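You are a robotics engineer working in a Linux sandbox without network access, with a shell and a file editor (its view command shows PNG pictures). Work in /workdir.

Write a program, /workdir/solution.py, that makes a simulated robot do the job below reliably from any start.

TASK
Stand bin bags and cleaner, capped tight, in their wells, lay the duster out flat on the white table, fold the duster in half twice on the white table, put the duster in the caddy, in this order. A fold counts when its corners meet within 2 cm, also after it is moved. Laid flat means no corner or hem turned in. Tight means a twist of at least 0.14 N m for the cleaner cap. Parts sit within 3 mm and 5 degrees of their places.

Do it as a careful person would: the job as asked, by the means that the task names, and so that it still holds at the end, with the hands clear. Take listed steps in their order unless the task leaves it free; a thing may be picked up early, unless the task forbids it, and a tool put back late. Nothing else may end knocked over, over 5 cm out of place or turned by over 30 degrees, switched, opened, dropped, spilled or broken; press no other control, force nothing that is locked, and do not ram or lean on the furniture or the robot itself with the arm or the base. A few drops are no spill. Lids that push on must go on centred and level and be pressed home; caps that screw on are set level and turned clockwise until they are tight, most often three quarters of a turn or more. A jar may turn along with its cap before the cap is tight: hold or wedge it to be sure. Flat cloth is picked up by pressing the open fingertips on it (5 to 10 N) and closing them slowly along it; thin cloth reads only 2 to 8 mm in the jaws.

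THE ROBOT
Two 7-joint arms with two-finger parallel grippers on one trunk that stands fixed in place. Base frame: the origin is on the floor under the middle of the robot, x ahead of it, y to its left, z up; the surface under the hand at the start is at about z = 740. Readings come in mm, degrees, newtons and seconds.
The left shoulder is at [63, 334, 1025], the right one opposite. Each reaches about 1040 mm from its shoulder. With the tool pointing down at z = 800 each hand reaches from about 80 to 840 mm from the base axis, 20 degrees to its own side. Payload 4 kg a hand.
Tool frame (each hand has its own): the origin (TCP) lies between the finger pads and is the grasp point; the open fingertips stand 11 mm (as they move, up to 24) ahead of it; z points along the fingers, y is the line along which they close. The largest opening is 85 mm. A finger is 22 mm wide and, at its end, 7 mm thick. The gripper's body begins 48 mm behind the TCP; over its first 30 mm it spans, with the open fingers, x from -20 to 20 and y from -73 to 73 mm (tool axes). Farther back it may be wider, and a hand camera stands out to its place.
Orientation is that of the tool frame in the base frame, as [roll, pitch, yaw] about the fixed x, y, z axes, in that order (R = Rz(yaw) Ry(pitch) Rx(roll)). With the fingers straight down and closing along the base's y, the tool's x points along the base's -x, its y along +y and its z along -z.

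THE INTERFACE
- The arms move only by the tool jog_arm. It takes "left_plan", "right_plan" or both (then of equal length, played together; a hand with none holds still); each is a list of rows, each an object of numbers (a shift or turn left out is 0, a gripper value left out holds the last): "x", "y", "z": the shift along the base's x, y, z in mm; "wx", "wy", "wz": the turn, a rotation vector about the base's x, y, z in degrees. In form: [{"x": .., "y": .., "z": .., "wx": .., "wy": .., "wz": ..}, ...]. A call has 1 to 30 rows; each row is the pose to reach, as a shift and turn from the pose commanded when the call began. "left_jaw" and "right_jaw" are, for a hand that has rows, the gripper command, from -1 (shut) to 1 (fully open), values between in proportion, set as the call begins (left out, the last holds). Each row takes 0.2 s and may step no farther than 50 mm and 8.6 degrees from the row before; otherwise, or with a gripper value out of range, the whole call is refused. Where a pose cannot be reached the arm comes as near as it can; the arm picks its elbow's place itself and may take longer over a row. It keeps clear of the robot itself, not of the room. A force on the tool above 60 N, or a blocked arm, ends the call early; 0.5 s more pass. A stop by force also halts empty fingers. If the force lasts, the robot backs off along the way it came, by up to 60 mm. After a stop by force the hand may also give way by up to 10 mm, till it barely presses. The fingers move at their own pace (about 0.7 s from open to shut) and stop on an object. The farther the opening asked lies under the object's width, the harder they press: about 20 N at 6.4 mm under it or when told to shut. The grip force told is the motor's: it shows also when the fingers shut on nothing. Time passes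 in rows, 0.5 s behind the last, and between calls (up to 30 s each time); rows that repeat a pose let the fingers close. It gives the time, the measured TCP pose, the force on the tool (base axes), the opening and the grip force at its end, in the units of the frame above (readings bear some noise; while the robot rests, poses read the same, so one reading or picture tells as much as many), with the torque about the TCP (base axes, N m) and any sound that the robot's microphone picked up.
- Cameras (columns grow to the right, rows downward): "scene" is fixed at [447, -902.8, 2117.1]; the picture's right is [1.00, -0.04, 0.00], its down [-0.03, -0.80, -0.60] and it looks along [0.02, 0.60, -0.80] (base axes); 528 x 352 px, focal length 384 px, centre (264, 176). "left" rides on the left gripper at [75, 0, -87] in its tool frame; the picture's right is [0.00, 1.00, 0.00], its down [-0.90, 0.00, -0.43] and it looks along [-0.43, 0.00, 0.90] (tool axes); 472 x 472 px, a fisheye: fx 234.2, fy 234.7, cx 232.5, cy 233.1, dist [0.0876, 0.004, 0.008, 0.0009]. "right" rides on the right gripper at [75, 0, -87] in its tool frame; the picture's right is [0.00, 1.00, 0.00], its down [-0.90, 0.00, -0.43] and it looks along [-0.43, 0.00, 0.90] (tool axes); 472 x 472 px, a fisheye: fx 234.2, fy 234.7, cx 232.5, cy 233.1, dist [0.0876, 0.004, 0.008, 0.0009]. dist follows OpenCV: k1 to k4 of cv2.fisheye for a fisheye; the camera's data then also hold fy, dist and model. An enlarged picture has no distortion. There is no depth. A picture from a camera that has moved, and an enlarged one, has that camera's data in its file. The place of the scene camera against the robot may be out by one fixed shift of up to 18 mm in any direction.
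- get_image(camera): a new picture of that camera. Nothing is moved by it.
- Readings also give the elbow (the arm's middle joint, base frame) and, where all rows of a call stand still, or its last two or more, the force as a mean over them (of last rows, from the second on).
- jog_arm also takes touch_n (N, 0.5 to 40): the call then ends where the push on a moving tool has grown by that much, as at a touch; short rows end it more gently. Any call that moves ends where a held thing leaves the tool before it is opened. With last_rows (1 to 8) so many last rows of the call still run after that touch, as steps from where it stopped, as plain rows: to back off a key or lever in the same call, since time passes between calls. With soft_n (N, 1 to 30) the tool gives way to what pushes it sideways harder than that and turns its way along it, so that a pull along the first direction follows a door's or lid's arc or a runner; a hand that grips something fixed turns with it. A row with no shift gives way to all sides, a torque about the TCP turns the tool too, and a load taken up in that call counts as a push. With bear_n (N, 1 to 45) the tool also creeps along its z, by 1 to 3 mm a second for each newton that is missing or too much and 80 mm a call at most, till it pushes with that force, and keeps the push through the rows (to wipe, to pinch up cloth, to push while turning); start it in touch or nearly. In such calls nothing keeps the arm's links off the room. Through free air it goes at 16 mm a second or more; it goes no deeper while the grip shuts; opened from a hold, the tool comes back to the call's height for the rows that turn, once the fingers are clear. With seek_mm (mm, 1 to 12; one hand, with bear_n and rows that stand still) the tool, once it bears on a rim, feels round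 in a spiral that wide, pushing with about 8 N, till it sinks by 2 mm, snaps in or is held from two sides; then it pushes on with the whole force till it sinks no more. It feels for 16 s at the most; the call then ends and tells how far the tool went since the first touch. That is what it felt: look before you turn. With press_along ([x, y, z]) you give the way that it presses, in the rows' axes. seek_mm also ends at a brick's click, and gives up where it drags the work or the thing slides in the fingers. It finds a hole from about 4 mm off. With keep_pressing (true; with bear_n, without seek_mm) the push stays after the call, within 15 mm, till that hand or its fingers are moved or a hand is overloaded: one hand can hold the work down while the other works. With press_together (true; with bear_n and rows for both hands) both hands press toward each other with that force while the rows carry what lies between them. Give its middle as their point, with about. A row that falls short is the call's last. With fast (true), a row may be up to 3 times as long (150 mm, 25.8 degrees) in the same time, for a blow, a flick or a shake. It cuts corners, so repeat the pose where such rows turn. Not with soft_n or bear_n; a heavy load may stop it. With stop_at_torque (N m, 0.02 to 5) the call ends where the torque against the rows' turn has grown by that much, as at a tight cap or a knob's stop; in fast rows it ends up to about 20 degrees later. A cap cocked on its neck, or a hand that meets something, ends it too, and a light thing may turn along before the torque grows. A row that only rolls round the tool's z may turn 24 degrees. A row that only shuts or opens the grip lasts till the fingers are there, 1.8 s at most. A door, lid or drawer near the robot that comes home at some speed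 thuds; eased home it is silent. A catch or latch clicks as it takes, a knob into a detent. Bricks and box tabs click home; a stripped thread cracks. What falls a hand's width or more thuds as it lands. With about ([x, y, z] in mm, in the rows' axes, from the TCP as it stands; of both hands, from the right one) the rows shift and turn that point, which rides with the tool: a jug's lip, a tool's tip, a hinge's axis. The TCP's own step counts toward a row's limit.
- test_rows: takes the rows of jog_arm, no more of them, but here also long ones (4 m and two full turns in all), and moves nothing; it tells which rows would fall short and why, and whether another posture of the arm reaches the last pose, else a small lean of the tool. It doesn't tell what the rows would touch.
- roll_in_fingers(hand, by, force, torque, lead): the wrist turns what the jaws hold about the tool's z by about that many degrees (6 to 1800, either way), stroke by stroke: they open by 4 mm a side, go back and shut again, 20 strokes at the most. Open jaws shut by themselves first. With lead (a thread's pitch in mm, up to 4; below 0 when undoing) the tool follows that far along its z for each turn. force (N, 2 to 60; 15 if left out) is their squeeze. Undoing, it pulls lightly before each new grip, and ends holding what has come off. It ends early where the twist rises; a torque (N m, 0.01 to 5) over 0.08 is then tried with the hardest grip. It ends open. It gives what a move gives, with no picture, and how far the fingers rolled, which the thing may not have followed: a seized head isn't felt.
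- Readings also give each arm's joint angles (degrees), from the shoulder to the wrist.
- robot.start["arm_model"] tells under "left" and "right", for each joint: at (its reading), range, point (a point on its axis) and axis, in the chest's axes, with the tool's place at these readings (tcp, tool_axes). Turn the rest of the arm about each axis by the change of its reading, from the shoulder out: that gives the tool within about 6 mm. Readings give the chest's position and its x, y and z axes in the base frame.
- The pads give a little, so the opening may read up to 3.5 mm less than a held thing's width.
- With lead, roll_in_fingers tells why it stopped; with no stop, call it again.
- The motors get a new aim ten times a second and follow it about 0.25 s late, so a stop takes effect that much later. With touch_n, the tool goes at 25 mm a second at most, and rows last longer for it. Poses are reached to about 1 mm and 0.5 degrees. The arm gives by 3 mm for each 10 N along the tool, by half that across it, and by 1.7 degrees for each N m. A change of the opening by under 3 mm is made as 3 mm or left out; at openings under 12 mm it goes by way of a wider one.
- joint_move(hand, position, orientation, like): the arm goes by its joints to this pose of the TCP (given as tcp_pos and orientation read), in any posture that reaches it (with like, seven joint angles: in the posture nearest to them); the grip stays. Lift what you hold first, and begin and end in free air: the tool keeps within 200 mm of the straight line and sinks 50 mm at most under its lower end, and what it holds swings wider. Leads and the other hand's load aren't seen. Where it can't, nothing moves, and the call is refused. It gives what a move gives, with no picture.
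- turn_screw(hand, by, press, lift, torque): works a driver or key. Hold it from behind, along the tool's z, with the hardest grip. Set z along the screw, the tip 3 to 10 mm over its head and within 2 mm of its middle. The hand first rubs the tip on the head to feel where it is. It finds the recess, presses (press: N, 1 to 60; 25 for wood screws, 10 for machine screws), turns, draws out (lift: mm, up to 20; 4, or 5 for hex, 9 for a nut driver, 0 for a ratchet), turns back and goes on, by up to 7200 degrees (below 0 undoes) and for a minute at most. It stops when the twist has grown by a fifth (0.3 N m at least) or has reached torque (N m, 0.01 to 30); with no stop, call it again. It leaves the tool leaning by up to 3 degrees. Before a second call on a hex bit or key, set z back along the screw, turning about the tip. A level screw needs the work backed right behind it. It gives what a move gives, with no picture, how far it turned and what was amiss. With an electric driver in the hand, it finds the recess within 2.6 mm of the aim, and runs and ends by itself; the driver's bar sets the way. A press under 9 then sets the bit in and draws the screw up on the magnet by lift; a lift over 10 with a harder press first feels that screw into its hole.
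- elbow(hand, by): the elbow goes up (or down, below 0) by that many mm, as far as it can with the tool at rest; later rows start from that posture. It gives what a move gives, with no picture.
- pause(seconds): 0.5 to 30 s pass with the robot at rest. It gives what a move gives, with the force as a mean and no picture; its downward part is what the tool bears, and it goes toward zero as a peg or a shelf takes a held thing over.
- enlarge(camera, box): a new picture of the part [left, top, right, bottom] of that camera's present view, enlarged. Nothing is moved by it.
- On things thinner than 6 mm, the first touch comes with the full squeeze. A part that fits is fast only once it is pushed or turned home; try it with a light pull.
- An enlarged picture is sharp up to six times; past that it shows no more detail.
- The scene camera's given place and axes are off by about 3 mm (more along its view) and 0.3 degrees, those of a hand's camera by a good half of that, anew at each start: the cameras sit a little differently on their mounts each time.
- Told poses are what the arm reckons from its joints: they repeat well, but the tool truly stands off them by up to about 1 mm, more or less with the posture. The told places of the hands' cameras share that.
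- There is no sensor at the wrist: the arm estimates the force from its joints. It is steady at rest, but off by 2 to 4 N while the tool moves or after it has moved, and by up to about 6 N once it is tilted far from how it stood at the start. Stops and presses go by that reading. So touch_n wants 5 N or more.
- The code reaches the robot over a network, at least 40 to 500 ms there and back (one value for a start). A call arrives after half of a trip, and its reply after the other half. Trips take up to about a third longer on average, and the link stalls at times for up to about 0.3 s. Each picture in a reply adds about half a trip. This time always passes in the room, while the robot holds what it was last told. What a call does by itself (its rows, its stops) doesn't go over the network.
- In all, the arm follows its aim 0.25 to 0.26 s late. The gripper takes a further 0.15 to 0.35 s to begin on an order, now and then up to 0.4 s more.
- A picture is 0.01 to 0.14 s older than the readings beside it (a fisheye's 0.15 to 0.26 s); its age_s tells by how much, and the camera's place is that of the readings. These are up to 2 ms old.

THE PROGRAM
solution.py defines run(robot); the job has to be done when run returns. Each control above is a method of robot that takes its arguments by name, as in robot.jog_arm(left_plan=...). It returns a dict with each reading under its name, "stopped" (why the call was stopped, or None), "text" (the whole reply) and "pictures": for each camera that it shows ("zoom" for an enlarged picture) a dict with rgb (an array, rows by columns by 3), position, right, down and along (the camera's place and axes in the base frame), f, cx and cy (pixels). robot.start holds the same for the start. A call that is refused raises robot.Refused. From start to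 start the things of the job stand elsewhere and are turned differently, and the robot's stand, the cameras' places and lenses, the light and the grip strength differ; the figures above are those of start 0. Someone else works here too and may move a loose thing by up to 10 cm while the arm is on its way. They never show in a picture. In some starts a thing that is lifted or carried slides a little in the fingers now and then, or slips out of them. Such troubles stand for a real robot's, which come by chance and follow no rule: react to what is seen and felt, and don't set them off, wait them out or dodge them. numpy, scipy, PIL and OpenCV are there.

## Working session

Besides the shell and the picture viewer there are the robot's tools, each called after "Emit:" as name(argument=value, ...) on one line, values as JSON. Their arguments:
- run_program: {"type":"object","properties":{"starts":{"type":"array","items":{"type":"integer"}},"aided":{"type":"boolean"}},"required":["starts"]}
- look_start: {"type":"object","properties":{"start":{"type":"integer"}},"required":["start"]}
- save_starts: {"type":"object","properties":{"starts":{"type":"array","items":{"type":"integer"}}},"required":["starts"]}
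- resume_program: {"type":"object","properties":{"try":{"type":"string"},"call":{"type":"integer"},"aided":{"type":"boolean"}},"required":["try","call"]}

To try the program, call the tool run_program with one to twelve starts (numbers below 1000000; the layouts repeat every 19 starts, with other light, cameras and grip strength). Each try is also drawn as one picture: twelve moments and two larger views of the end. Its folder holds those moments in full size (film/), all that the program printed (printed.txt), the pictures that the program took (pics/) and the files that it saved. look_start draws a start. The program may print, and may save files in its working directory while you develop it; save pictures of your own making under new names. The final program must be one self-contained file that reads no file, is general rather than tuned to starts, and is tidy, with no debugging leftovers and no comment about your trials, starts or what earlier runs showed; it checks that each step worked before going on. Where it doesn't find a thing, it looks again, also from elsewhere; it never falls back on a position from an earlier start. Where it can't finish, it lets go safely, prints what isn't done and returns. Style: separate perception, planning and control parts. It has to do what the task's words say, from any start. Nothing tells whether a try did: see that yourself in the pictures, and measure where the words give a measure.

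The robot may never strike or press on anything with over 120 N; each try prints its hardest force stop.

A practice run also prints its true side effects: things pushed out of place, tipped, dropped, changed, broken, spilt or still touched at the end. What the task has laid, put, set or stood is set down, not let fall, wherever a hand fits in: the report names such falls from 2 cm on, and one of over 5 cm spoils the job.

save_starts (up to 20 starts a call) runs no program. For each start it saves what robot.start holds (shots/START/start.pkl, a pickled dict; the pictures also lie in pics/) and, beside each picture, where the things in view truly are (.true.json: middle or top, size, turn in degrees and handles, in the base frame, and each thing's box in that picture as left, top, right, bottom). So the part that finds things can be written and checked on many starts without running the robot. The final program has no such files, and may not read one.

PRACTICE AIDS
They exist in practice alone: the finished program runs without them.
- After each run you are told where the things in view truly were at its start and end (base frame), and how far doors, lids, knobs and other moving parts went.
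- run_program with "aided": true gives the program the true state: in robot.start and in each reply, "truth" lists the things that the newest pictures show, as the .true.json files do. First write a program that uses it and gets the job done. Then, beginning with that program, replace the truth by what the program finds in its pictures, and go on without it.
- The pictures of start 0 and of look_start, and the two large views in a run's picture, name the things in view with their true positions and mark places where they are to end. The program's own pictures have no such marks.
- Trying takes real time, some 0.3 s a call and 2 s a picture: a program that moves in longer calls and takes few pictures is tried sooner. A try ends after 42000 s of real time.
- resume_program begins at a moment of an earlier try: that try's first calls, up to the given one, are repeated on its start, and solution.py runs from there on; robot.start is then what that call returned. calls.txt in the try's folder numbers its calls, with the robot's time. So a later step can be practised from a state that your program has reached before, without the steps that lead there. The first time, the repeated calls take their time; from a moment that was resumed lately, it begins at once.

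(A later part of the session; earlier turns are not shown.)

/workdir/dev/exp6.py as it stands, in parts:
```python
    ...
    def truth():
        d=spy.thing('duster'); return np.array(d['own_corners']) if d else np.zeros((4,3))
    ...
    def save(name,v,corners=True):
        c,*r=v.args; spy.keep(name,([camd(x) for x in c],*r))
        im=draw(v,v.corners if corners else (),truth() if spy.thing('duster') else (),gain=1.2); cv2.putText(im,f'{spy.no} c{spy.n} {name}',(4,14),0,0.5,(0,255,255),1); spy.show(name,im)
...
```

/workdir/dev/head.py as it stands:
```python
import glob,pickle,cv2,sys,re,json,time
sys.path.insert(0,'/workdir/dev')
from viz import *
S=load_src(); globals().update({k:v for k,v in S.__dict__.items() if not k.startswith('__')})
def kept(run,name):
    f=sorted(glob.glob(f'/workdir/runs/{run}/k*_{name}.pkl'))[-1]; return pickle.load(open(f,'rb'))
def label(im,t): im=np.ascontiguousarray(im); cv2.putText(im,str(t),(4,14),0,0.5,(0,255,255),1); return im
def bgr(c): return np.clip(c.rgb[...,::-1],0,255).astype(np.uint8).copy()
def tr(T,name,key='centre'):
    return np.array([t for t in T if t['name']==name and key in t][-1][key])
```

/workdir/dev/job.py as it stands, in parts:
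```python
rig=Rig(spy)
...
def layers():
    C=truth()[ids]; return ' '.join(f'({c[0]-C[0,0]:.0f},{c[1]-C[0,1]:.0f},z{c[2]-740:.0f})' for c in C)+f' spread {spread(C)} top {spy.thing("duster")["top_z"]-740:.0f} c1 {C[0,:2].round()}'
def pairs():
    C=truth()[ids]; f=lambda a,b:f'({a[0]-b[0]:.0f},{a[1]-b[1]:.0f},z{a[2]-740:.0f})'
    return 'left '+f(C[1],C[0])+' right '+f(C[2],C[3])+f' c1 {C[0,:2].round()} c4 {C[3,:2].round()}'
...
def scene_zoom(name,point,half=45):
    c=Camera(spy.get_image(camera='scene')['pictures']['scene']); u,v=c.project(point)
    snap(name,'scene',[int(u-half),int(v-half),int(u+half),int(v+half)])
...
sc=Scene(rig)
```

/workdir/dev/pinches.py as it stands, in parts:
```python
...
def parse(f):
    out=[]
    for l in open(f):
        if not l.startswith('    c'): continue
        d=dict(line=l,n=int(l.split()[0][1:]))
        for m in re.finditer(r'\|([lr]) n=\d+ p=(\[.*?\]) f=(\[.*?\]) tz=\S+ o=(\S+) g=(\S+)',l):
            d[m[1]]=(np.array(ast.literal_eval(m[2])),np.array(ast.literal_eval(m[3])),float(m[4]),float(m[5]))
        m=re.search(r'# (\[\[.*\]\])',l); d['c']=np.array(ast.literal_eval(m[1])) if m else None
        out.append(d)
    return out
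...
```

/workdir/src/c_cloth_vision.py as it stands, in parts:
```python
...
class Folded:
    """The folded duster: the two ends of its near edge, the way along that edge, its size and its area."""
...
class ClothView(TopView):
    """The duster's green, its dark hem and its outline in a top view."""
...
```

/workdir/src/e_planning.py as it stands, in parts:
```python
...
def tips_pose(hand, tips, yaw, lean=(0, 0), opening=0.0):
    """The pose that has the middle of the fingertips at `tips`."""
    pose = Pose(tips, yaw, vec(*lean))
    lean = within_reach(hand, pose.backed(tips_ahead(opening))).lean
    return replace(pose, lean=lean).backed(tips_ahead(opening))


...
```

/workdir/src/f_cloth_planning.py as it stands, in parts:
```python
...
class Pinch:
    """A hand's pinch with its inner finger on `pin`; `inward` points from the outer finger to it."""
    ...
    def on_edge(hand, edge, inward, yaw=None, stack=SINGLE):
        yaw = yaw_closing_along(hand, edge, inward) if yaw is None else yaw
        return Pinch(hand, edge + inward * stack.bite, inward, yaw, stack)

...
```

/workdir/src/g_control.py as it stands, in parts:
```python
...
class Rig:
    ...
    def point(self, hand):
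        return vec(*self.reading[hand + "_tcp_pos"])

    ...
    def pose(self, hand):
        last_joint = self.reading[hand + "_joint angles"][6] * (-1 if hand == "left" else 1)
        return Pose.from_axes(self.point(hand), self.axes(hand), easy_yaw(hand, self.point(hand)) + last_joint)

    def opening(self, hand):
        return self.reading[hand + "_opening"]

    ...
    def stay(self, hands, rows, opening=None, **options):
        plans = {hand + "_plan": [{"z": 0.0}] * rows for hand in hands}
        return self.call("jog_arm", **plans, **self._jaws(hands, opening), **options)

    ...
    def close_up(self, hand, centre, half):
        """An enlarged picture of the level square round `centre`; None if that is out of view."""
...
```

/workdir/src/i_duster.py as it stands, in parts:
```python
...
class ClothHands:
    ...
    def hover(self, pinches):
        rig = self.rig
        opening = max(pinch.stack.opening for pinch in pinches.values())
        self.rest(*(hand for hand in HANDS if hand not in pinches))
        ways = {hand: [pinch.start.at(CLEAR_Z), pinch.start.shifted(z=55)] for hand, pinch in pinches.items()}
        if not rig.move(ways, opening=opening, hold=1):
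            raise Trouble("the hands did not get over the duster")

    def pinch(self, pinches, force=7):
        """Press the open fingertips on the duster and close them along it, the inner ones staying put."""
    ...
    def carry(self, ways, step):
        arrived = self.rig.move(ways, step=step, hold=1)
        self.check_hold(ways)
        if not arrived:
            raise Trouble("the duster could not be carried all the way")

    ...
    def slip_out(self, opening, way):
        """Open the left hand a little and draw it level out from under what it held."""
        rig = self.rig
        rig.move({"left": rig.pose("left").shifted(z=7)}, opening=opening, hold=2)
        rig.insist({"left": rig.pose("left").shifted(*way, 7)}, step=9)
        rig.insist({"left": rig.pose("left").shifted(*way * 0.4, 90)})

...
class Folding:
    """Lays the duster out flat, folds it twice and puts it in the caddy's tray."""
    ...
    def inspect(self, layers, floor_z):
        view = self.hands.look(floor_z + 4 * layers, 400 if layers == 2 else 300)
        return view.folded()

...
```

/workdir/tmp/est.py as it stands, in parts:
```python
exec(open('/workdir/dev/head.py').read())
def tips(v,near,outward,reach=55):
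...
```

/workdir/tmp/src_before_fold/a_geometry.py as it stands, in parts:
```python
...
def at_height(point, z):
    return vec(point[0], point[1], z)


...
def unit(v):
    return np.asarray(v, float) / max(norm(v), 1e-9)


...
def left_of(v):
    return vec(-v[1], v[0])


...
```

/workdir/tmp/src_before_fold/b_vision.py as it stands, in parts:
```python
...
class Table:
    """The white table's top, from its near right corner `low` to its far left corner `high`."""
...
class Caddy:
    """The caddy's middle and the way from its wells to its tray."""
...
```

```bash
cd /workdir; for d in runs/066_*; do echo "== $d"; grep -v '^    c' $d/log.txt | grep -E "RIGID|FLAT|FOLD|TRAY|_slide|_clamp|Trouble|Error|RAISED|REFUSED" | sed 's/\[\[[0-9,-]*\],\[[0-9,-]*\],\[[0-9,-]*\],\[[0-9,-]*\]\] open.*//' | sed 's/Table(.*Caddy([^)]*)[^)]*))//; s/Caddy(.*//' | cut -c1-230; echo "spreads $(grep -c '_spread' $d/log.txt) trails $(grep -c '_trail' $d/log.txt)"; done
```

```text
== runs/066_start0
[202 t=390 r=875] RIGID  {'left': array([0., 0., 0.]), 'right': array([-2.31590415, -0.56360046,  0.        ])}
[808 t=1428 r=5698] FLAT [2, 3, 0, 1] [[1.1, -1.3], [1.4, -2.1], [-1.7, 1.3], [-0.2, -1.6]] 
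[831 t=1477 r=5892] FOLD1 left (-5,-1,z11) right (-7,-5,z13) c1 [420. 314.] c4 [422.  22.] ends [412. 315.] [413.  16.] turn 0.3 size [154. 302.] area 0.525
[855 t=1522 r=6031] FOLD2 (0,0,z3) (-6,0,z8) (6,7,z24) (3,-12,z35) spread 19 top 43 c1 [419. 315.] ends [415. 321.] [410. 170.] turn -2.6 size [151. 156.] area 0.258
[877 t=1556 r=6104] _slide_to_edge (374, '(0,0,z-5) (-6,0,z-1) (1,8,z15) (-1,-11,z30) spread 19 top 43 c1 [328. 363.]') 
[881 t=1567 r=6132] _clamp (9.6, '(0,0,z14) (-7,2,z19) (0,12,z25) (0,-2,z21) spread 14 top 43 c1 [327. 356.]') 
[893 t=1593 r=6253] TRAY (0,0,z7) (-4,-1,z11) (1,3,z29) (-2,-17,z38) spread 20 top 46 c1 [ 552. -125.] ends [ 543. -127.] [ 570. -276.] turn 11.3 size [151. 162.] area 0.246 
spreads 6 trails 15
== runs/066_start10
[175 t=330 r=718] RIGID  {'left': array([0., 0., 0.]), 'right': array([-1.15484098, -1.52694911,  0.        ])}
[430 t=816 r=2908] FLAT [0, 1, 2, 3] [[-2.0, -0.8], [-0.3, 0.1], [-1.8, 1.8], [0.6, 0.3]] 
[453 t=866 r=3140] FOLD1 left (-7,4,z7) right (-8,1,z5) c1 [383. 162.] c4 [ 385. -131.] ends [374. 167.] [ 372. -133.] turn -0.1 size [156. 307.] area 0.535
[477 t=913 r=3297] FOLD2 (0,0,z3) (-7,4,z8) (1,17,z23) (-2,-26,z22) spread 43 top 43 c1 [379. 158.] ends [371. 177.] [374.  18.] turn 2.0 size [154. 161.] area 0.272
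[497 t=951 r=3433] REFUSED joint_move it found no way there; nothing moved
[497 t=951 r=3433] look RAISED the robot refused joint_move (it found no way there; nothing moved)
[497 t=951 r=3433] _slide_to_edge RAISED the robot refused joint_move (it found no way there; nothing moved)
  File "/workdir/src/i_duster.py", line 242, in _slide_to_edge
    raise Trouble(f"the robot refused {name} ({refusal})") from refusal
sol.Trouble: the robot refused joint_move (it found no way there; nothing moved)
spreads 5 trails 4
== runs/066_start12
[40 t=69 r=118] Trouble: the bin bag roll is not between the fingers.
[198 t=330 r=699] RIGID  {'left': array([0., 0., 0.]), 'right': array([ 0.39382731, -0.4993606 ,  0.        ])}
[239 t=390 r=957] pinch RAISED the duster is not between the fingers
[239 t=390 r=957] _spread RAISED the duster is not between the fingers
[239 t=390 r=957] Trouble: the duster is not between the fingers.
[303 t=515 r=1517] FLAT [2, 3, 0, 1] [[0.6, -1.1], [-0.1, -1.7], [0.4, -1.0], [0.5, -0.3]] 
[326 t=566 r=1794] FOLD1 left (-6,-3,z13) right (-5,-10,z14) c1 [381. 311.] c4 [381.  21.] ends [373. 310.] [373.  10.] turn 0.1 size [158. 305.] area 0.532
[351 t=609 r=1965] FOLD2 (0,0,z3) (-7,-4,z7) (5,10,z22) (-10,-42,z20) spread 54 top 40 c1 [379. 309.] ends [374. 315.] [371. 148.] turn -0.5 size [155. 174.] area 0.277
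[374 t=642 r=2069] _slide_to_edge (370, '(0,0,z-3) (-6,-4,z-1) (2,10,z13) (-13,-43,z13) spread 55 top 40 c1 [274. 363.]') 
[378 t=653 r=2096] _clamp (6.7, '(0,0,z16) (-8,-2,z18) (-1,15,z24) (-14,-33,z11) spread 50 top 39 c1 [274. 356.]') 
[393 t=681 r=2239] TRAY (0,0,z7) (-5,-4,z12) (7,8,z22) (174,-96,z15) spread 201 top 77 c1 [ 500. -126.] ends [ 493. -124.] [ 536. -284.] turn 11.8 size [161. 190.] area 0.281 
spreads 3 trails 1
== runs/066_start16
[98 t=182 r=377] Trouble: the cap did not go down over the neck.
[222 t=400 r=947] RIGID  {'left': array([0., 0., 0.]), 'right': array([ 0.6930267 , -2.13623774,  0.        ])}
[448 t=801 r=2622] FLAT [2, 3, 0, 1] [[3.1, 0.1], [-0.8, -0.6], [-0.1, 0.2], [-0.4, 0.3]] 
[471 t=851 r=2844] FOLD1 left (-13,-2,z17) right (-10,-2,z11) c1 [482. 215.] c4 [478. -79.] ends [468. 217.] [466. -82.] turn -0.3 size [155. 305.] area 0.530
[495 t=896 r=3000] FOLD2 (0,0,z7) (-12,-3,z11) (-2,11,z31) (2,-5,z30) spread 17 top 38 c1 [477. 212.] ends [470. 227.] [464.  71.] turn -2.8 size [156. 159.] area 0.267
[518 t=935 r=3116] _slide_to_edge (370, '(0,0,z1) (-11,-2,z3) (-2,15,z22) (2,-3,z25) spread 19 top 38 c1 [378. 354.]') 
[522 t=946 r=3144] _clamp (8.8, '(0,0,z11) (-11,-2,z14) (-1,21,z21) (1,3,z19) spread 25 top 39 c1 [378. 349.]') 
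[535 t=973 r=3309] TRAY (0,0,z16) (-9,-9,z19) (0,12,z34) (4,-7,z39) spread 23 top 45 c1 [ 598. -230.] ends [ 583. -222.] [ 620. -370.] turn 13.7 size [151. 163.] area 0.251 
spreads 2 trails 6
== runs/066_start3
[171 t=324 r=696] RIGID  {'left': array([0., 0., 0.]), 'right': array([-0.80637932,  0.71325334,  0.        ])}
[246 t=455 r=1235] pinch RAISED the duster is not between the fingers
[246 t=455 r=1235] _spread RAISED the duster is not between the fingers
[246 t=455 r=1235] Trouble: the duster is not between the fingers.
[311 t=575 r=1849] FLAT [2, 1, 0, 3] [[-0.9, 1.1], [0.0, 0.4], [1.8, 4.0], [-1.4, -1.6]] 
[334 t=624 r=2087] FOLD1 left (-42,10,z6) right (-6,7,z8) c1 [430. 245.] c4 [382. -36.] ends [384. 263.] [376. -34.] turn -0.1 size [150. 298.] area 0.479
[358 t=672 r=2271] FOLD2 (0,0,z3) (-45,12,z4) (-46,14,z30) (-41,6,z38) spread 48 top 45 c1 [430. 245.] ends [382. 266.] [375. 113.] turn -1.7 size [152. 163.] area 0.258
[378 t=710 r=2402] REFUSED joint_move it found no way there; nothing moved
[378 t=710 r=2402] look RAISED the robot refused joint_move (it found no way there; nothing moved)
[378 t=710 r=2402] _slide_to_edge RAISED the robot refused joint_move (it found no way there; nothing moved)
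  File "/workdir/src/i_duster.py", line 242, in _slide_to_edge
    raise Trouble(f"the robot refused {name} ({refusal})") from refusal
sol.Trouble: the robot refused joint_move (it found no way there; nothing moved)
spreads 3 trails 2
== runs/066_start4
[179 t=297 r=622] RIGID  {'left': array([0., 0., 0.]), 'right': array([-1.47418894,  1.17488502,  0.        ])}
[287 t=475 r=1443] FLAT [3, 0, 1, 2] [[-3.6, -2.8], [-0.4, 0.2], [-0.3, 0.3], [-4.1, -1.6]] 
[310 t=520 r=1664] FOLD1 left (-2,7,z15) right (-10,6,z11) c1 [473. 260.] c4 [478. -34.] ends [467. 267.] [467. -35.] turn 0.6 size [152. 312.] area 0.530
[334 t=562 r=1829] FOLD2 (0,0,z6) (-2,7,z13) (0,14,z23) (8,-4,z27) spread 20 top 50 c1 [472. 261.] ends [468. 277.] [461. 119.] turn -2.3 size [152. 162.] area 0.272
[356 t=595 r=1927] _slide_to_edge (369, '(0,0,z2) (-3,7,z7) (-1,16,z20) (7,-3,z25) spread 21 top 51 c1 [378. 352.]') 
[360 t=606 r=1956] _clamp (8.8, '(0,0,z12) (-5,9,z17) (-2,17,z25) (5,3,z19) spread 17 top 50 c1 [380. 347.]') 
[373 t=631 r=2096] TRAY (0,0,z8) (-5,7,z16) (-5,12,z28) (2,-6,z37) spread 19 top 47 c1 [ 601. -186.] ends [ 586. -175.] [ 618. -336.] turn 12.6 size [154. 170.] area 0.269 
spreads 3 trails 1
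== runs/066_start5
[76 t=127 r=226] Trouble: the fingers did not close on the cleaner cap.
[200 t=327 r=714] RIGID  {'left': array([0., 0., 0.]), 'right': array([ 0.10074787, -1.00834203,  0.        ])}
[310 t=511 r=1563] FLAT [2, 3, 0, 1] [[0.3, -1.2], [-0.1, -1.4], [0.6, 0.5], [-0.1, 0.0]] 
[333 t=561 r=1840] FOLD1 left (-5,1,z14) right (-5,-2,z18) c1 [420. 162.] c4 [ 424. -132.] ends [413. 165.] [ 417. -134.] turn 0.4 size [155. 307.] area 0.536
[357 t=605 r=2007] FOLD2 (0,0,z3) (-5,1,z8) (5,10,z26) (2,-11,z34) spread 21 top 39 c1 [418. 161.] ends [414. 173.] [413.  18.] turn -0.7 size [153. 160.] area 0.268
[380 t=641 r=2113] _slide_to_edge (373, '(0,0,z-2) (-6,1,z2) (2,11,z23) (0,-9,z33) spread 20 top 38 c1 [327. 359.]') 
[384 t=653 r=2150] _clamp (8.0, '(0,0,z13) (-6,2,z16) (1,17,z24) (0,1,z19) spread 17 top 39 c1 [327. 353.]') 
[397 t=682 r=2321] TRAY (0,0,z15) (-5,1,z20) (-1,12,z35) (-1,-12,z44) spread 24 top 49 c1 [ 553. -282.] ends [ 544. -271.] [ 569. -430.] turn 10.0 size [153. 171.] area 0.259 
spreads 2 trails 2
== runs/066_start9
[169 t=309 r=657] RIGID  {'left': array([0., 0., 0.]), 'right': array([-1.87585265, -0.88265834,  0.        ])}
[343 t=604 r=1973] FLAT [2, 3, 0, 1] [[3.2, -1.0], [1.1, -2.3], [2.4, 1.4], [0.7, -0.9]] 
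[366 t=658 r=2257] FOLD1 left (-11,2,z14) right (-10,-2,z10) c1 [387. 162.] c4 [ 386. -129.] ends [376. 166.] [ 376. -134.] turn -0.2 size [153. 308.] area 0.533
[390 t=702 r=2428] FOLD2 (0,0,z3) (-11,1,z8) (-9,15,z24) (-4,-4,z31) spread 20 top 41 c1 [385. 158.] ends [376. 175.] [372.  20.] turn -0.4 size [152. 159.] area 0.272
[412 t=738 r=2539] _slide_to_edge (368, '(0,0,z0) (-11,2,z4) (-11,16,z19) (-6,-2,z27) spread 19 top 40 c1 [281. 352.]') 
[416 t=750 r=2567] _clamp (8.8, '(0,0,z11) (-13,3,z13) (-12,21,z21) (-9,4,z19) spread 24 top 40 c1 [283. 347.]') 
[431 t=778 r=2713] TRAY (0,0,z7) (-12,1,z11) (-16,8,z24) (-9,-9,z33) spread 18 top 40 c1 [ 508. -278.] ends [ 492. -270.] [ 523. -422.] turn 12.3 size [151. 156.] area 0.262 
[439 t=791 r=2729] REFUSED joint_move it found no way there; nothing moved
    raise Trouble(f"the robot refused {name} ({refusal})") from refusal
sol.Trouble: the robot refused joint_move (it found no way there; nothing moved)
spreads 2 trails 4
```

```bash
cd /workdir; cat > tmp/f1.py <<'EOF'
exec(open('/workdir/dev/head.py').read())
import ast
def corners(l): return np.array(ast.literal_eval(re.search(r'(\[\[.*?\]\]) open',l).group(1)),float)
for d in sorted(glob.glob('/workdir/runs/%s_*'%sys.argv[1])):
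    L=open(d+'/log.txt').read().split('\n')
    i=[k for k,l in enumerate(L) if ' FLAT ' in l][0]; ids=ast.literal_eval(re.search(r'FLAT (\[.*?\])',L[i]).group(1))
    C=corners(L[i])[ids][:,:2]   # near-left? see order
    j=[k for k in range(i,len(L)) if '] pinch ' in L[k]][0]
    shut=L[j-2]; P=[np.array(ast.literal_eval(x))[:2] for x in re.findall(r'p=(\[.*?\])',shut)]
    u=unit(P[0]-P[1]); n=-left_of(u); refl=lambda p: p-2*n*((p-P[0])@n)
    R=np.array([u*0+n,u])
    far=[k for k in range(4) if (C[k]-P[0])@n>0]
    pl=R@(C[1]-refl(C[0])); pr=R@(C[2]-refl(C[3]))
    print(d[-8:],ids,'pred left',pl.round(),'right',pr.round(),'|',[l for l in L if 'FOLD1' in l][0].split('FOLD1')[1][:42],'z',corners(L[i])[ids][:,2]-740)
    out=[]
    for l in L[j-6:j+14]:
        if l.startswith('    c') and 'open=' in l:
            K=corners(l)[ids]; out.append(f'{(K[1]-K[0]).astype(int).tolist()}{(K[2]-K[3]).astype(int).tolist()}'.replace(' ',''))
    print('     ',' '.join(out[6:]))
EOF
python3 tmp/f1.py 066; python3 - <<'EOF'
exec(open('/workdir/dev/head.py').read())
rows=[]
for d in sorted(glob.glob('/workdir/runs/066_*')):
    f=sorted(glob.glob(d+'/v*.png')); s=[k for k,x in enumerate(f) if 'strip' in x][0]
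    ims=[cv2.imread(x) for x in f[s-2:s+3]]
    ims=[label(cv2.resize(i,None,fx=230/i.shape[0],fy=230/i.shape[0],interpolation=cv2.INTER_AREA),'') for i in ims]
    rows.append(np.hstack(ims))
W=max(r.shape[1] for r in rows); cv2.imwrite('/workdir/tmp/a.png',np.vstack([cv2.copyMakeBorder(r,0,0,0,W-r.shape[1],0) for r in rows]))
EOF
```

```text
Traceback (most recent call last):
  File "/workdir/tmp/f1.py", line 7, in <module>
    C=corners(L[i])[ids][:,:2]   # near-left? see order
      ~~~~~~~^^^^^^
  File "/workdir/tmp/f1.py", line 3, in corners
    def corners(l): return np.array(ast.literal_eval(re.search(r'(\[\[.*?\]\]) open',l).group(1)),float)
                                    ~~~~~~~~~~~~~~~~^^^^^^^^^^^^^^^^^^^^^^^^^^^^^^^^^^^^^^^^^^^^^
ValueError: malformed node or string on line 1: <ast.Subscript object at 0x7fe955d00750>
```

View /workdir/tmp/a.png

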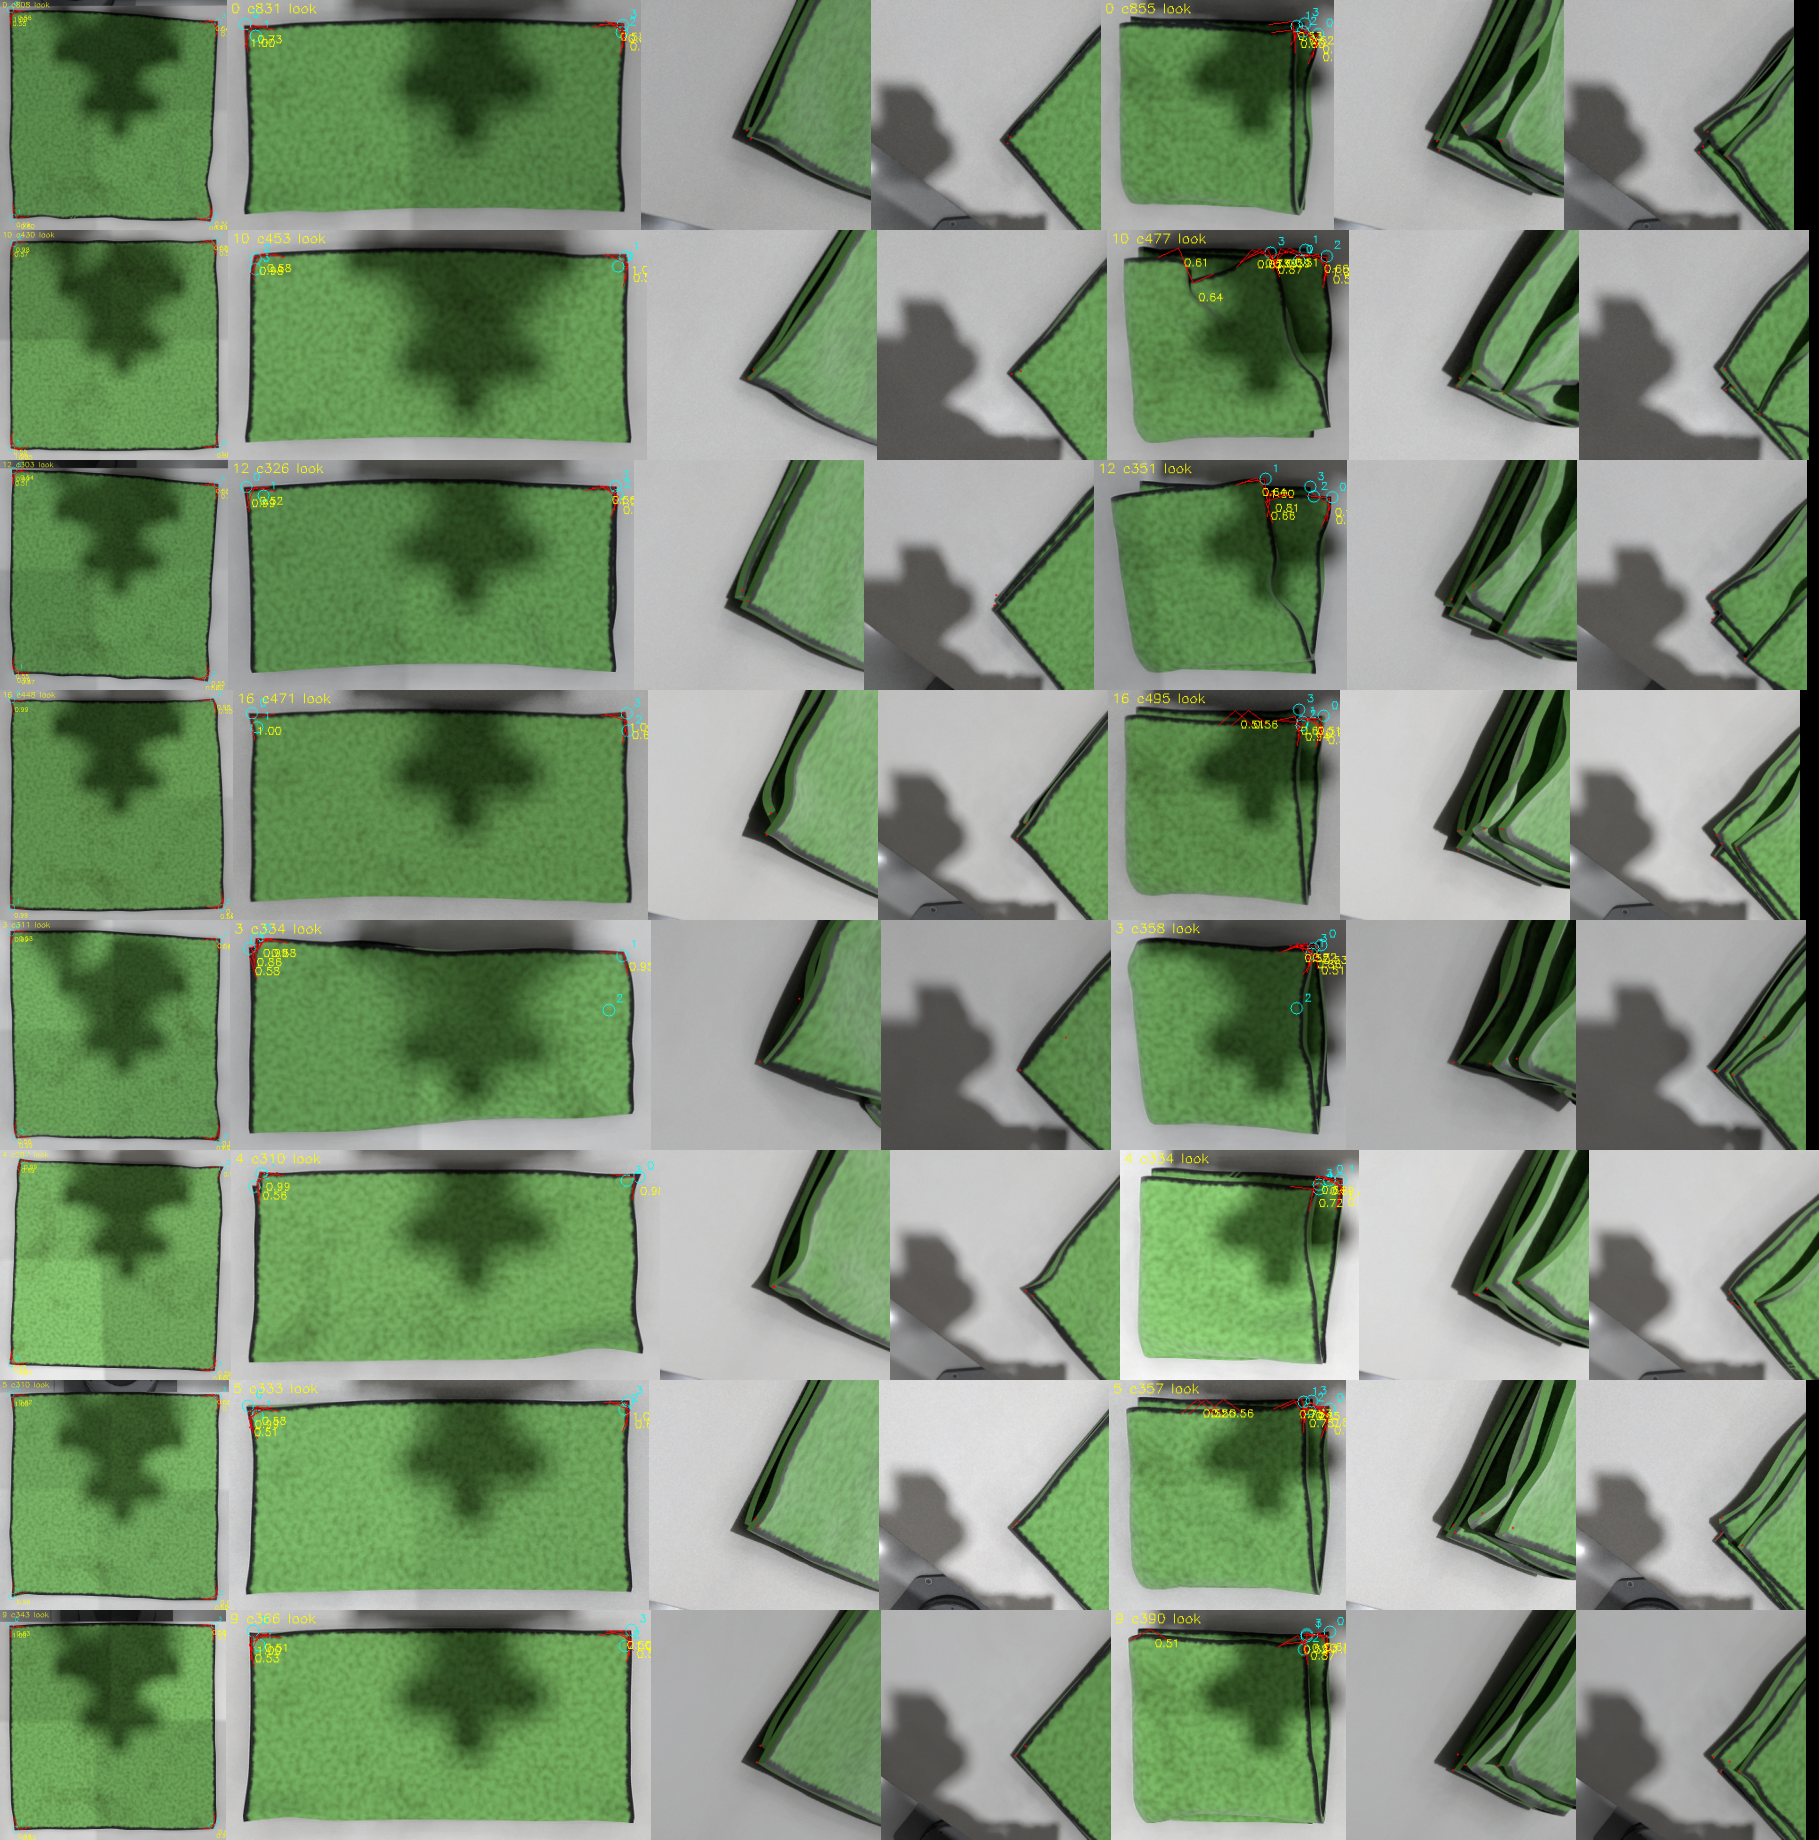

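```bash
cd /workdir; sed -i "s|def corners(l): .*|def corners(l): return np.array(ast.literal_eval(re.search(r'(\\\\[\\\\[[0-9,\\\\[\\\\]-]*\\\\]\\\\]) open',l).group(1)),float)|" tmp/f1.py; grep -n "def corners" tmp/f1.py; python3 tmp/f1.py 066
```

```text
3:def corners(l): return np.array(ast.literal_eval(re.search(r'(\[\[[0-9,\[\]-]*\]\]) open',l).group(1)),float)
6_start0 [2, 3, 0, 1] pred left [10.  8.] right [-7. -9.] |  left (-5,-1,z11) right (-7,-5,z13) c1 [42 z [ 3.  3.  8. 11.]
      [-5,0,5][-9,-5,11] [-5,0,5][-7,-5,10] [-5,-1,6][-8,-4,10] [-5,0,5][-7,-5,10] [-6,-1,5][-7,-5,10] [-5,0,6][-7,-5,10] [-5,-1,5][-7,-5,10] [-5,-1,5][-7,-5,10] [-5,-1,5][-7,-5,10] [-5,-1,5][-7,-5,10] [-5,-1,5][-7,-5,10]
_start10 [0, 1, 2, 3] pred left [7. 6.] right [-3. 11.] |  left (-7,4,z7) right (-8,1,z5) c1 [383. 1 z [9. 3. 3. 3.]
      [-8,3,3][-10,1,1] [-8,4,4][-9,1,2] [-8,4,4][-9,1,2] [-6,4,4][-8,1,3] [-7,4,4][-9,1,3] [-6,4,4][-9,1,3] [-7,4,4][-8,1,2] [-7,4,4][-8,1,2] [-7,4,4][-8,1,2] [-7,4,4][-8,1,2] [-7,4,4][-8,1,2]
_start12 [2, 3, 0, 1] pred left [4. 5.] right [ -6. -12.] |  left (-6,-3,z13) right (-5,-10,z14) c1 [3 z [3. 3. 6. 3.]
      [-10,-4,5][-9,-9,10] [-7,-3,5][-8,-8,10] [-7,-3,5][-8,-9,11] [-6,-4,5][-5,-9,11] [-6,-4,5][-5,-10,11] [-6,-3,5][-5,-10,11] [-6,-3,5][-5,-10,11] [-6,-3,5][-5,-10,11] [-6,-3,5][-5,-10,11] [-6,-3,5][-5,-10,11] [-6,-3,5][-5,-10,11]
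_start16 [2, 3, 0, 1] pred left [ 5. -6.] right [-7.  6.] |  left (-13,-2,z17) right (-10,-2,z11) c1 [ z [3. 3. 3. 3.]
      [-17,-1,2][-10,-2,5] [-13,-2,3][-9,-3,5] [-13,-2,4][-10,-3,5] [-13,-2,3][-9,-2,5] [-13,-2,3][-9,-2,5] [-13,-2,3][-9,-2,5] [-13,-2,3][-10,-2,5] [-13,-2,3][-10,-2,5] [-13,-2,3][-10,-2,5] [-13,-2,3][-10,-2,5] [-13,-2,3][-10,-2,5]
6_start3 [2, 1, 0, 3] pred left [7. 6.] right [-2. -8.] |  left (-42,10,z6) right (-6,7,z8) c1 [430. z [19.  3.  3.  4.]
      [-40,12,8][-6,7,4] [-37,14,13][-6,7,4] [-37,14,12][-5,7,4] [-42,10,3][-6,7,5] [-43,10,3][-6,7,5] [-42,12,3][-6,7,5] [-42,10,3][-6,7,5] [-42,10,3][-6,7,5] [-42,10,3][-6,7,5] [-42,10,3][-6,7,5] [-42,10,3][-6,7,5]
6_start4 [3, 0, 1, 2] pred left [9. 6.] right [-0. 12.] |  left (-2,7,z15) right (-10,6,z11) c1 [473 z [ 3.  7. 10.  3.]
      [-3,7,7][-11,6,0] [-2,7,7][-10,7,1] [-3,7,7][-10,7,1] [-3,7,7][-10,6,1] [-2,7,7][-10,6,1] [-3,7,7][-10,6,1] [-3,7,7][-10,6,1] [-2,7,7][-10,6,1] [-2,7,7][-10,6,1] [-2,7,7][-10,6,1] [-2,7,7][-10,6,1]
6_start5 [2, 3, 0, 1] pred left [5. 6.] right [-6. -1.] |  left (-5,1,z14) right (-5,-2,z18) c1 [420 z [ 3.  3. 11. 15.]
      [-9,0,4][-7,-3,15] [-6,1,5][-6,-3,15] [-6,1,6][-6,-2,15] [-5,1,5][-5,-3,15] [-5,1,5][-6,-3,15] [-5,2,5][-5,-2,15] [-5,2,6][-5,-2,15] [-5,1,6][-5,-2,15] [-5,1,6][-5,-2,15] [-5,1,6][-5,-2,15] [-5,1,6][-5,-2,15]
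6_start9 [2, 3, 0, 1] pred left [ 4. 12.] right [-10.  -0.] |  left (-11,2,z14) right (-10,-2,z10) c1 [3 z [3. 3. 4. 9.]
      [-11,1,7][-13,-1,8] [-12,1,7][-11,-2,8] [-12,1,8][-12,-2,8] [-12,1,7][-11,-2,8] [-12,2,8][-10,-2,8] [-12,2,7][-10,-3,8] [-11,2,7][-10,-2,7] [-11,2,7][-10,-2,7] [-11,2,7][-10,-2,7] [-11,2,7][-10,-2,7] [-11,2,7][-10,-2,7]
```

```bash
cd /workdir; cat > tmp/f2.py <<'EOF'
exec(open('/workdir/dev/head.py').read())
import ast
def corners(l): return np.array(ast.literal_eval(re.search(r'(\[\[[0-9,\[\]-]*\]\]) open',l).group(1)),float)
for d in sorted(glob.glob('/workdir/runs/%s_*'%sys.argv[1])):
    L=open(d+'/log.txt').read().split('\n')
    i=[k for k,l in enumerate(L) if ' FLAT ' in l][0]; ids=ast.literal_eval(re.search(r'FLAT (\[.*?\])',L[i]).group(1))
    j=[k for k in range(i,len(L)) if '] pinch ' in L[k]][1]
    print(d[-8:],re.search(r'\{.*\}',L[j]).group(0))
    for l in L[j-5:j+7]:
        if l.startswith('    c') and 'open=' in l:
            K=corners(l)[ids]; p=np.array(ast.literal_eval(re.search(r'p=(\[.*?\])',l).group(1))); o=re.search(r' o=(\S+)',l).group(1)
            print('    ',l.split()[0],'o',o,'tcpz',round(p[2]-740),'c3',(K[2]-p*[1,1,0]-[0,0,740]).round(),'c4',(K[3]-p*[1,1,0]-[0,0,740]).round(),'d',K[2]-K[3])
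EOF
python3 tmp/f2.py 066 | head -100
```

```text
6_start0 {'left': ([473.0, 70.0], 90, 180, 2, 10.9)}
     c840 o 62.7 tcpz 22 c3 [-58. -19.  14.] c4 [-51. -14.   3.] d [-7. -5. 11.]
     c841 o 42.2 tcpz 26 c3 [-56. -27.  17.] c4 [-49. -22.   3.] d [-7. -5. 14.]
     c842 o 26.1 tcpz 27 c3 [-38. -23.  46.] c4 [-36. -28.  13.] d [-2.  5. 33.]
     c843 o 11.9 tcpz 28 c3 [-29. -15.  49.] c4 [-31. -25.   6.] d [ 2. 10. 43.]
     c844 o 10.9 tcpz 36 c3 [-43. -17.  50.] c4 [-31. -25.  11.] d [-12.   8.  39.]
     c845 o 9.9 tcpz 40 c3 [-41.  22.  39.] c4 [-33. -29.  57.] d [ -8.  51. -18.]
     c846 o 26.1 tcpz 47 c3 [-52.  13.  48.] c4 [-46. -22.  57.] d [-6. 35. -9.]
     c847 o 26.1 tcpz 55 c3 [-46. -36.  24.] c4 [-49. -55.  35.] d [  3.  19. -11.]
     c848 o 26.1 tcpz 145 c3 [-46. -62.  24.] c4 [-49. -81.  35.] d [  3.  19. -11.]
     c849 o 85.1 tcpz 220 c3 [-46. -62.  24.] c4 [-49. -81.  35.] d [  3.  19. -11.]
_start10 {'left': ([432.0, -79.0], 90, 180, 2, 6.3)}
     c462 o 62.6 tcpz 22 c3 [-56. -17.   5.] c4 [-47. -19.   3.] d [-9.  2.  2.]
     c463 o 42.7 tcpz 26 c3 [-52. -28.  10.] c4 [-46. -28.   7.] d [-6.  0.  3.]
     c464 o 27.6 tcpz 27 c3 [-47. -31.   9.] c4 [-44. -24.   9.] d [-3. -7.  0.]
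     c465 o 8.0 tcpz 28 c3 [-43. -26.  10.] c4 [-41. -19.  10.] d [-2. -7.  0.]
     c466 o 6.3 tcpz 35 c3 [-45. -21.  12.] c4 [-42. -14.  12.] d [-3. -7.  0.]
     c467 o 5.2 tcpz 40 c3 [-49. -29.  41.] c4 [-46. -23.  34.] d [-3. -6.  7.]
     c468 o 25.9 tcpz 47 c3 [-54.  22.  40.] c4 [-42. -47.  51.] d [-12.  69. -11.]
     c469 o 25.9 tcpz 55 c3 [-54. -35.  23.] c4 [-56. -78.  22.] d [ 3. 43.  1.]
     c470 o 25.9 tcpz 145 c3 [-54. -62.  23.] c4 [ -56. -105.   22.] d [ 3. 43.  1.]
     c471 o 85.0 tcpz 220 c3 [-54. -61.  23.] c4 [ -56. -104.   22.] d [ 3. 43.  1.]
_start12 {'left': ([433.0, 64.0], 90, 180, 2, 6.4)}
     c335 o 63.4 tcpz 22 c3 [-57. -20.  15.] c4 [-53. -11.   3.] d [-4. -9. 12.]
     c336 o 44.8 tcpz 25 c3 [-54. -30.  19.] c4 [-51. -21.   5.] d [-3. -9. 14.]
     c337 o 25.6 tcpz 28 c3 [-42. -31.  32.] c4 [-48. -18.  13.] d [  7. -13.  19.]
     c338 o 8.0 tcpz 29 c3 [-21. -23.  38.] c4 [-38. -20.  15.] d [17. -3. 23.]
     c339 o 6.4 tcpz 36 c3 [-30. -28.  35.] c4 [-39. -17.  26.] d [  9. -11.   9.]
     c340 o 4.5 tcpz 41 c3 [-46.  -6.  56.] c4 [-53. -30.  20.] d [ 7. 24. 36.]
     c341 o 26.2 tcpz 49 c3 [-52.  18.  46.] c4 [-59. -20.  19.] d [ 7. 38. 27.]
     c342 o 26.2 tcpz 56 c3 [-49. -35.  22.] c4 [-64. -87.  20.] d [15. 52.  2.]
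     c343 o 26.2 tcpz 146 c3 [-49. -60.  22.] c4 [ -64. -112.   20.] d [15. 52.  2.]
     c344 o 84.8 tcpz 220 c3 [-48. -60.  22.] c4 [ -63. -112.   20.] d [15. 52.  2.]
_start16 {'left': ([526.0, -29.0], 90, 180, 2, 8.8)}
     c480 o 62.4 tcpz 22 c3 [-57. -20.  12.] c4 [-48. -18.   7.] d [-9. -2.  5.]
     c481 o 44.4 tcpz 25 c3 [-56. -29.  14.] c4 [-48. -26.   7.] d [-9. -3.  7.]
     c482 o 25.2 tcpz 27 c3 [-44. -30.  35.] c4 [-39. -30.   5.] d [-5.  0. 30.]
     c483 o 10.4 tcpz 29 c3 [-51. -15.  32.] c4 [-42. -18.  13.] d [-9.  3. 19.]
     c484 o 8.8 tcpz 36 c3 [-50. -16.  40.] c4 [-40. -19.  20.] d [-9.  3. 20.]
     c485 o 8.0 tcpz 39 c3 [-52.  -1.  51.] c4 [-42. -22.  51.] d [-10.  21.   0.]
     c486 o 26.0 tcpz 46 c3 [-56.  12.  49.] c4 [-48. -19.  56.] d [-8. 31. -7.]
     c487 o 26.0 tcpz 54 c3 [-54. -37.  31.] c4 [-50. -53.  30.] d [-4. 16.  1.]
     c488 o 26.0 tcpz 144 c3 [-54. -63.  31.] c4 [-50. -79.  30.] d [-4. 16.  1.]
     c489 o 85.2 tcpz 220 c3 [-54. -63.  31.] c4 [-50. -79.  30.] d [-4. 16.  1.]
6_start3 {'left': ([436.0, 20.0], 90, 180, 2, 9.2)}
     c343 o 62.4 tcpz 22 c3 [-59. -17.   9.] c4 [-54. -24.   4.] d [-5.  7.  5.]
     c344 o 44.8 tcpz 25 c3 [-58. -26.  13.] c4 [-49. -33.   5.] d [-9.  7.  8.]
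     c345 o 26.5 tcpz 27 c3 [-53. -23.  31.] c4 [-41. -30.  17.] d [-12.   7.  14.]
     c346 o 10.8 tcpz 30 c3 [-54. -12.  32.] c4 [-42. -22.  17.] d [-12.  10.  15.]
     c347 o 9.2 tcpz 37 c3 [-53. -14.  40.] c4 [-41. -22.  24.] d [-12.   8.  16.]
     c348 o 8.0 tcpz 40 c3 [-53.  -2.  54.] c4 [-41. -19.  57.] d [-12.  17.  -3.]
     c349 o 26.0 tcpz 46 c3 [-60.  18.  34.] c4 [-46. -16.  63.] d [-13.  33. -29.]
     c350 o 26.0 tcpz 54 c3 [-60. -47.  30.] c4 [-55. -55.  38.] d [-5.  8. -8.]
     c351 o 26.0 tcpz 145 c3 [-59. -72.  30.] c4 [-54. -80.  38.] d [-5.  8. -8.]
     c352 o 85.3 tcpz 219 c3 [-60. -72.  30.] c4 [-55. -80.  38.] d [-5.  8. -8.]
6_start4 {'left': ([526.0, 19.0], 91, 181, 2, 9.6)}
     c319 o 62.4 tcpz 22 c3 [-57. -14.  11.] c4 [-47. -20.  10.] d [-10.   6.   1.]
     c320 o 45.2 tcpz 25 c3 [-54. -24.  13.] c4 [-46. -29.  11.] d [-8.  5.  2.]
     c321 o 27.6 tcpz 27 c3 [-45. -26.  27.] c4 [-37. -26.  10.] d [-8.  0. 17.]
     c322 o 12.0 tcpz 28 c3 [-42. -23.  23.] c4 [-40. -17.  10.] d [-3. -6. 13.]
     c323 o 9.6 tcpz 35 c3 [-41. -24.  29.] c4 [-41. -15.  15.] d [ 0. -9. 14.]
     c324 o 8.4 tcpz 39 c3 [-44.  -8.  58.] c4 [-42. -28.  45.] d [-2. 20. 13.]
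     c325 o 26.4 tcpz 46 c3 [-51.  28.  32.] c4 [-43. -20.  57.] d [ -8.  48. -25.]
     c326 o 26.4 tcpz 53 c3 [-53. -36.  23.] c4 [-45. -54.  27.] d [-8. 18. -4.]
     c327 o 26.4 tcpz 143 c3 [-53. -62.  23.] c4 [-45. -80.  27.] d [-8. 18. -4.]
     c328 o 84.8 tcpz 220 c3 [-53. -62.  23.] c4 [-45. -80.  27.] d [-8. 18. -4.]
6_start5 {'left': ([477.0, -80.0], 90, 180, 2, 8.4)}
     c342 o 62.4 tcpz 22 c3 [-58. -21.  18.] c4 [-53. -19.   3.] d [-5. -2. 15.]
     c343 o 42.0 tcpz 26 c3 [-55. -28.  23.] c4 [-48. -28.   3.] d [-7.  0. 20.]
     c344 o 24.8 tcpz 28 c3 [-48. -20.  33.] c4 [-47. -21.   5.] d [-1.  1. 28.]
     c345 o 9.6 tcpz 31 c3 [-50. -11.  32.] c4 [-48. -10.   4.] d [-2. -1. 28.]
     c346 o 8.4 tcpz 38 c3 [-46. -12.  42.] c4 [-47. -11.  11.] d [ 1. -1. 31.]
     c347 o 7.6 tcpz 39 c3 [-54.  -2.  44.] c4 [-48. -28.  44.] d [-6. 26.  0.]
     c348 o 26.4 tcpz 46 c3 [-54.  11.  46.] c4 [-52. -27.  49.] d [-2. 38. -3.]
     c349 o 26.4 tcpz 52 c3 [-50. -39.  26.] c4 [-54. -60.  34.] d [ 3. 21. -8.]
     c350 o 26.4 tcpz 143 c3 [-50. -64.  26.] c4 [-53. -85.  34.] d [ 3. 21. -8.]
     c351 o 85.2 tcpz 219 c3 [-50. -64.  26.] c4 [-53. -85.  34.] d [ 3. 21. -8.]
6_start9 {'left': ([436.0, -80.0], 90, 180, 2, 8.8)}
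     c375 o 62.8 tcpz 22 c3 [-60. -19.  11.] c4 [-50. -17.   3.] d [-10.  -2.   8.]
     c376 o 44.0 tcpz 26 c3 [-57. -28.  18.] c4 [-44. -24.   3.] d [-13.  -4.  15.]
     c377 o 24.8 tcpz 28 c3 [-47. -24.  36.] c4 [-42. -22.   6.] d [-5. -2. 30.]
     c378 o 10.8 tcpz 30 c3 [-45. -17.  37.] c4 [-45.  -6.   4.] d [  0. -11.  33.]
     c379 o 8.8 tcpz 37 c3 [-46. -14.  44.] c4 [-44.  -5.  10.] d [-2. -9. 34.]
     c380 o 7.6 tcpz 37 c3 [-56.  -6.  45.] c4 [-46. -26.  39.] d [-9. 20.  6.]
     c381 o 25.6 tcpz 45 c3 [-60.  12.  45.] c4 [-50. -29.  49.] d [-10.  41.  -4.]
     c382 o 25.6 tcpz 51 c3 [-58. -37.  24.] c4 [-53. -56.  31.] d [-5. 19. -7.]
     c383 o 25.6 tcpz 142 c3 [-59. -63.  24.] c4 [-54. -82.  31.] d [-5. 19. -7.]
     c384 o 85.2 tcpz 220 c3 [-58. -63.  24.] c4 [-54. -82.  31.] d [-5. 19. -7.]
```

```bash
cd /workdir; python3 - <<'EOF'
exec(open('/workdir/dev/head.py').read())
for x in (440,530):
  for y in (100,250):
    print(x,y,[(l,tips_pose('left',vec(x,y,1020),180,(0,-l)).lean.round().tolist()) for l in (60,70,80,90)])
EOF
cat >> dev/job.py <<'EOF'
def start1(centre):
    global fo,hands,ids
    sc.table=Table(vec(250,-662),vec(830,538)); sc.caddy=Caddy(vec(521,-371),vec(0,1))
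    fo=Folding(rig,sc); hands=fo.hands; hands.centre=vec(*centre); rig.stay(['left'],1); ids=[1,2,3,0]
def true_strip():
    C=truth()[ids][:,:2]; left=unit(C[0]-C[3]); ahead=-left_of(left)
    le=ahead*(min(C[0]@ahead,C[1]@ahead)-2)+left*(max(C[0]@left,C[1]@left)+3); re=ahead*(min(C[2]@ahead,C[3]@ahead)-2)+left*(min(C[2]@left,C[3]@left)-3)
    return Folded(le,re,left,vec(152,304),0)
def drape_fold(strip,lean=80,along=66,over=2,stack=DOUBLE):
    p=Pinch.on_edge('left',strip.right_end+strip.ahead*along,strip.left,stack=stack)
    hands.hover({'left':p}); hands.pinch({'left':p}); spy.say('  pinched',pairs(),rig.opening('left'))
    L=strip.left; e=strip.left_end+strip.ahead*along
    W=lambda rows:{'left':[tips_pose('left',at_height(e+L*a,TABLE_Z+z),p.yaw,L*-l) for a,z,l in rows]}
    hands.carry(W(((-215,90,0.2*lean),(-120,190,0.6*lean),(-30,265,lean),(0,275,lean))),step=30); spy.say('  hung',pairs(),rig.pose('left').lean,rig.reading['left_joint angles']); scene_zoom('hung',rig.point('left')-vec(0,0,130),50)
    hands.carry(W(((-20,235,lean),(-70,205,lean))),step=18); spy.say('  touched',pairs())
    hands.carry(W(((-130,150,lean),(-175,110,0.7*lean))),step=20); spy.say('  laid',pairs()); scene_zoom('laid',rig.point('left')-vec(0,0,80),50)
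    hands.carry(W(((-175,110,0),)),step=20); spy.say('  upright',pairs())
    c=rig.close_up('left',at_height(e-strip.ahead*20-L*60,TABLE_Z+8),110); v=ClothView([c],e-strip.ahead*20-L*60,110,TABLE_Z+8,0.7); save('mid',v,False)
    s=true_strip(); C=truth()[ids][:,:2]
    end=vec(min(C[0,0],C[1,0])-2,max(C[0,1],C[1,1])+3); e=end+strip.ahead*along
    hands.carry(W(((-150,112,20),(-110,98,45),(-75,65,60),(over-stack.bite-4,40,60),(over-stack.bite,29,60))),step=20); spy.say('  held',layers())
    hands.centre=end+vec(73,-73); hands.slip_out(26,L*65); spy.say('FOLD2',layers())
EOF
cat > tmp/trials.py <<'EOF'
exec(open('/workdir/dev/job.py').read())
start1((520,20)); spy.say(pairs())
drape_fold(true_strip())
fo.inspect(4,TABLE_Z)
EOF
```

```text
440 100 [(60, [0.0, -60.0]), (70, [0.0, -70.0]), (80, [0.0, -80.0]), (90, [0.0, -90.0])]
440 250 [(60, [0.0, -60.0]), (70, [0.0, -70.0]), (80, [0.0, -80.0]), (90, [0.0, -90.0])]
530 100 [(60, [0.0, -60.0]), (70, [0.0, -70.0]), (80, [0.0, -80.0]), (90, [0.0, -90.0])]
530 250 [(60, [0.0, -60.0]), (70, [0.0, -70.0]), (80, [0.0, -80.0]), (90, [0.0, -90.0])]
```

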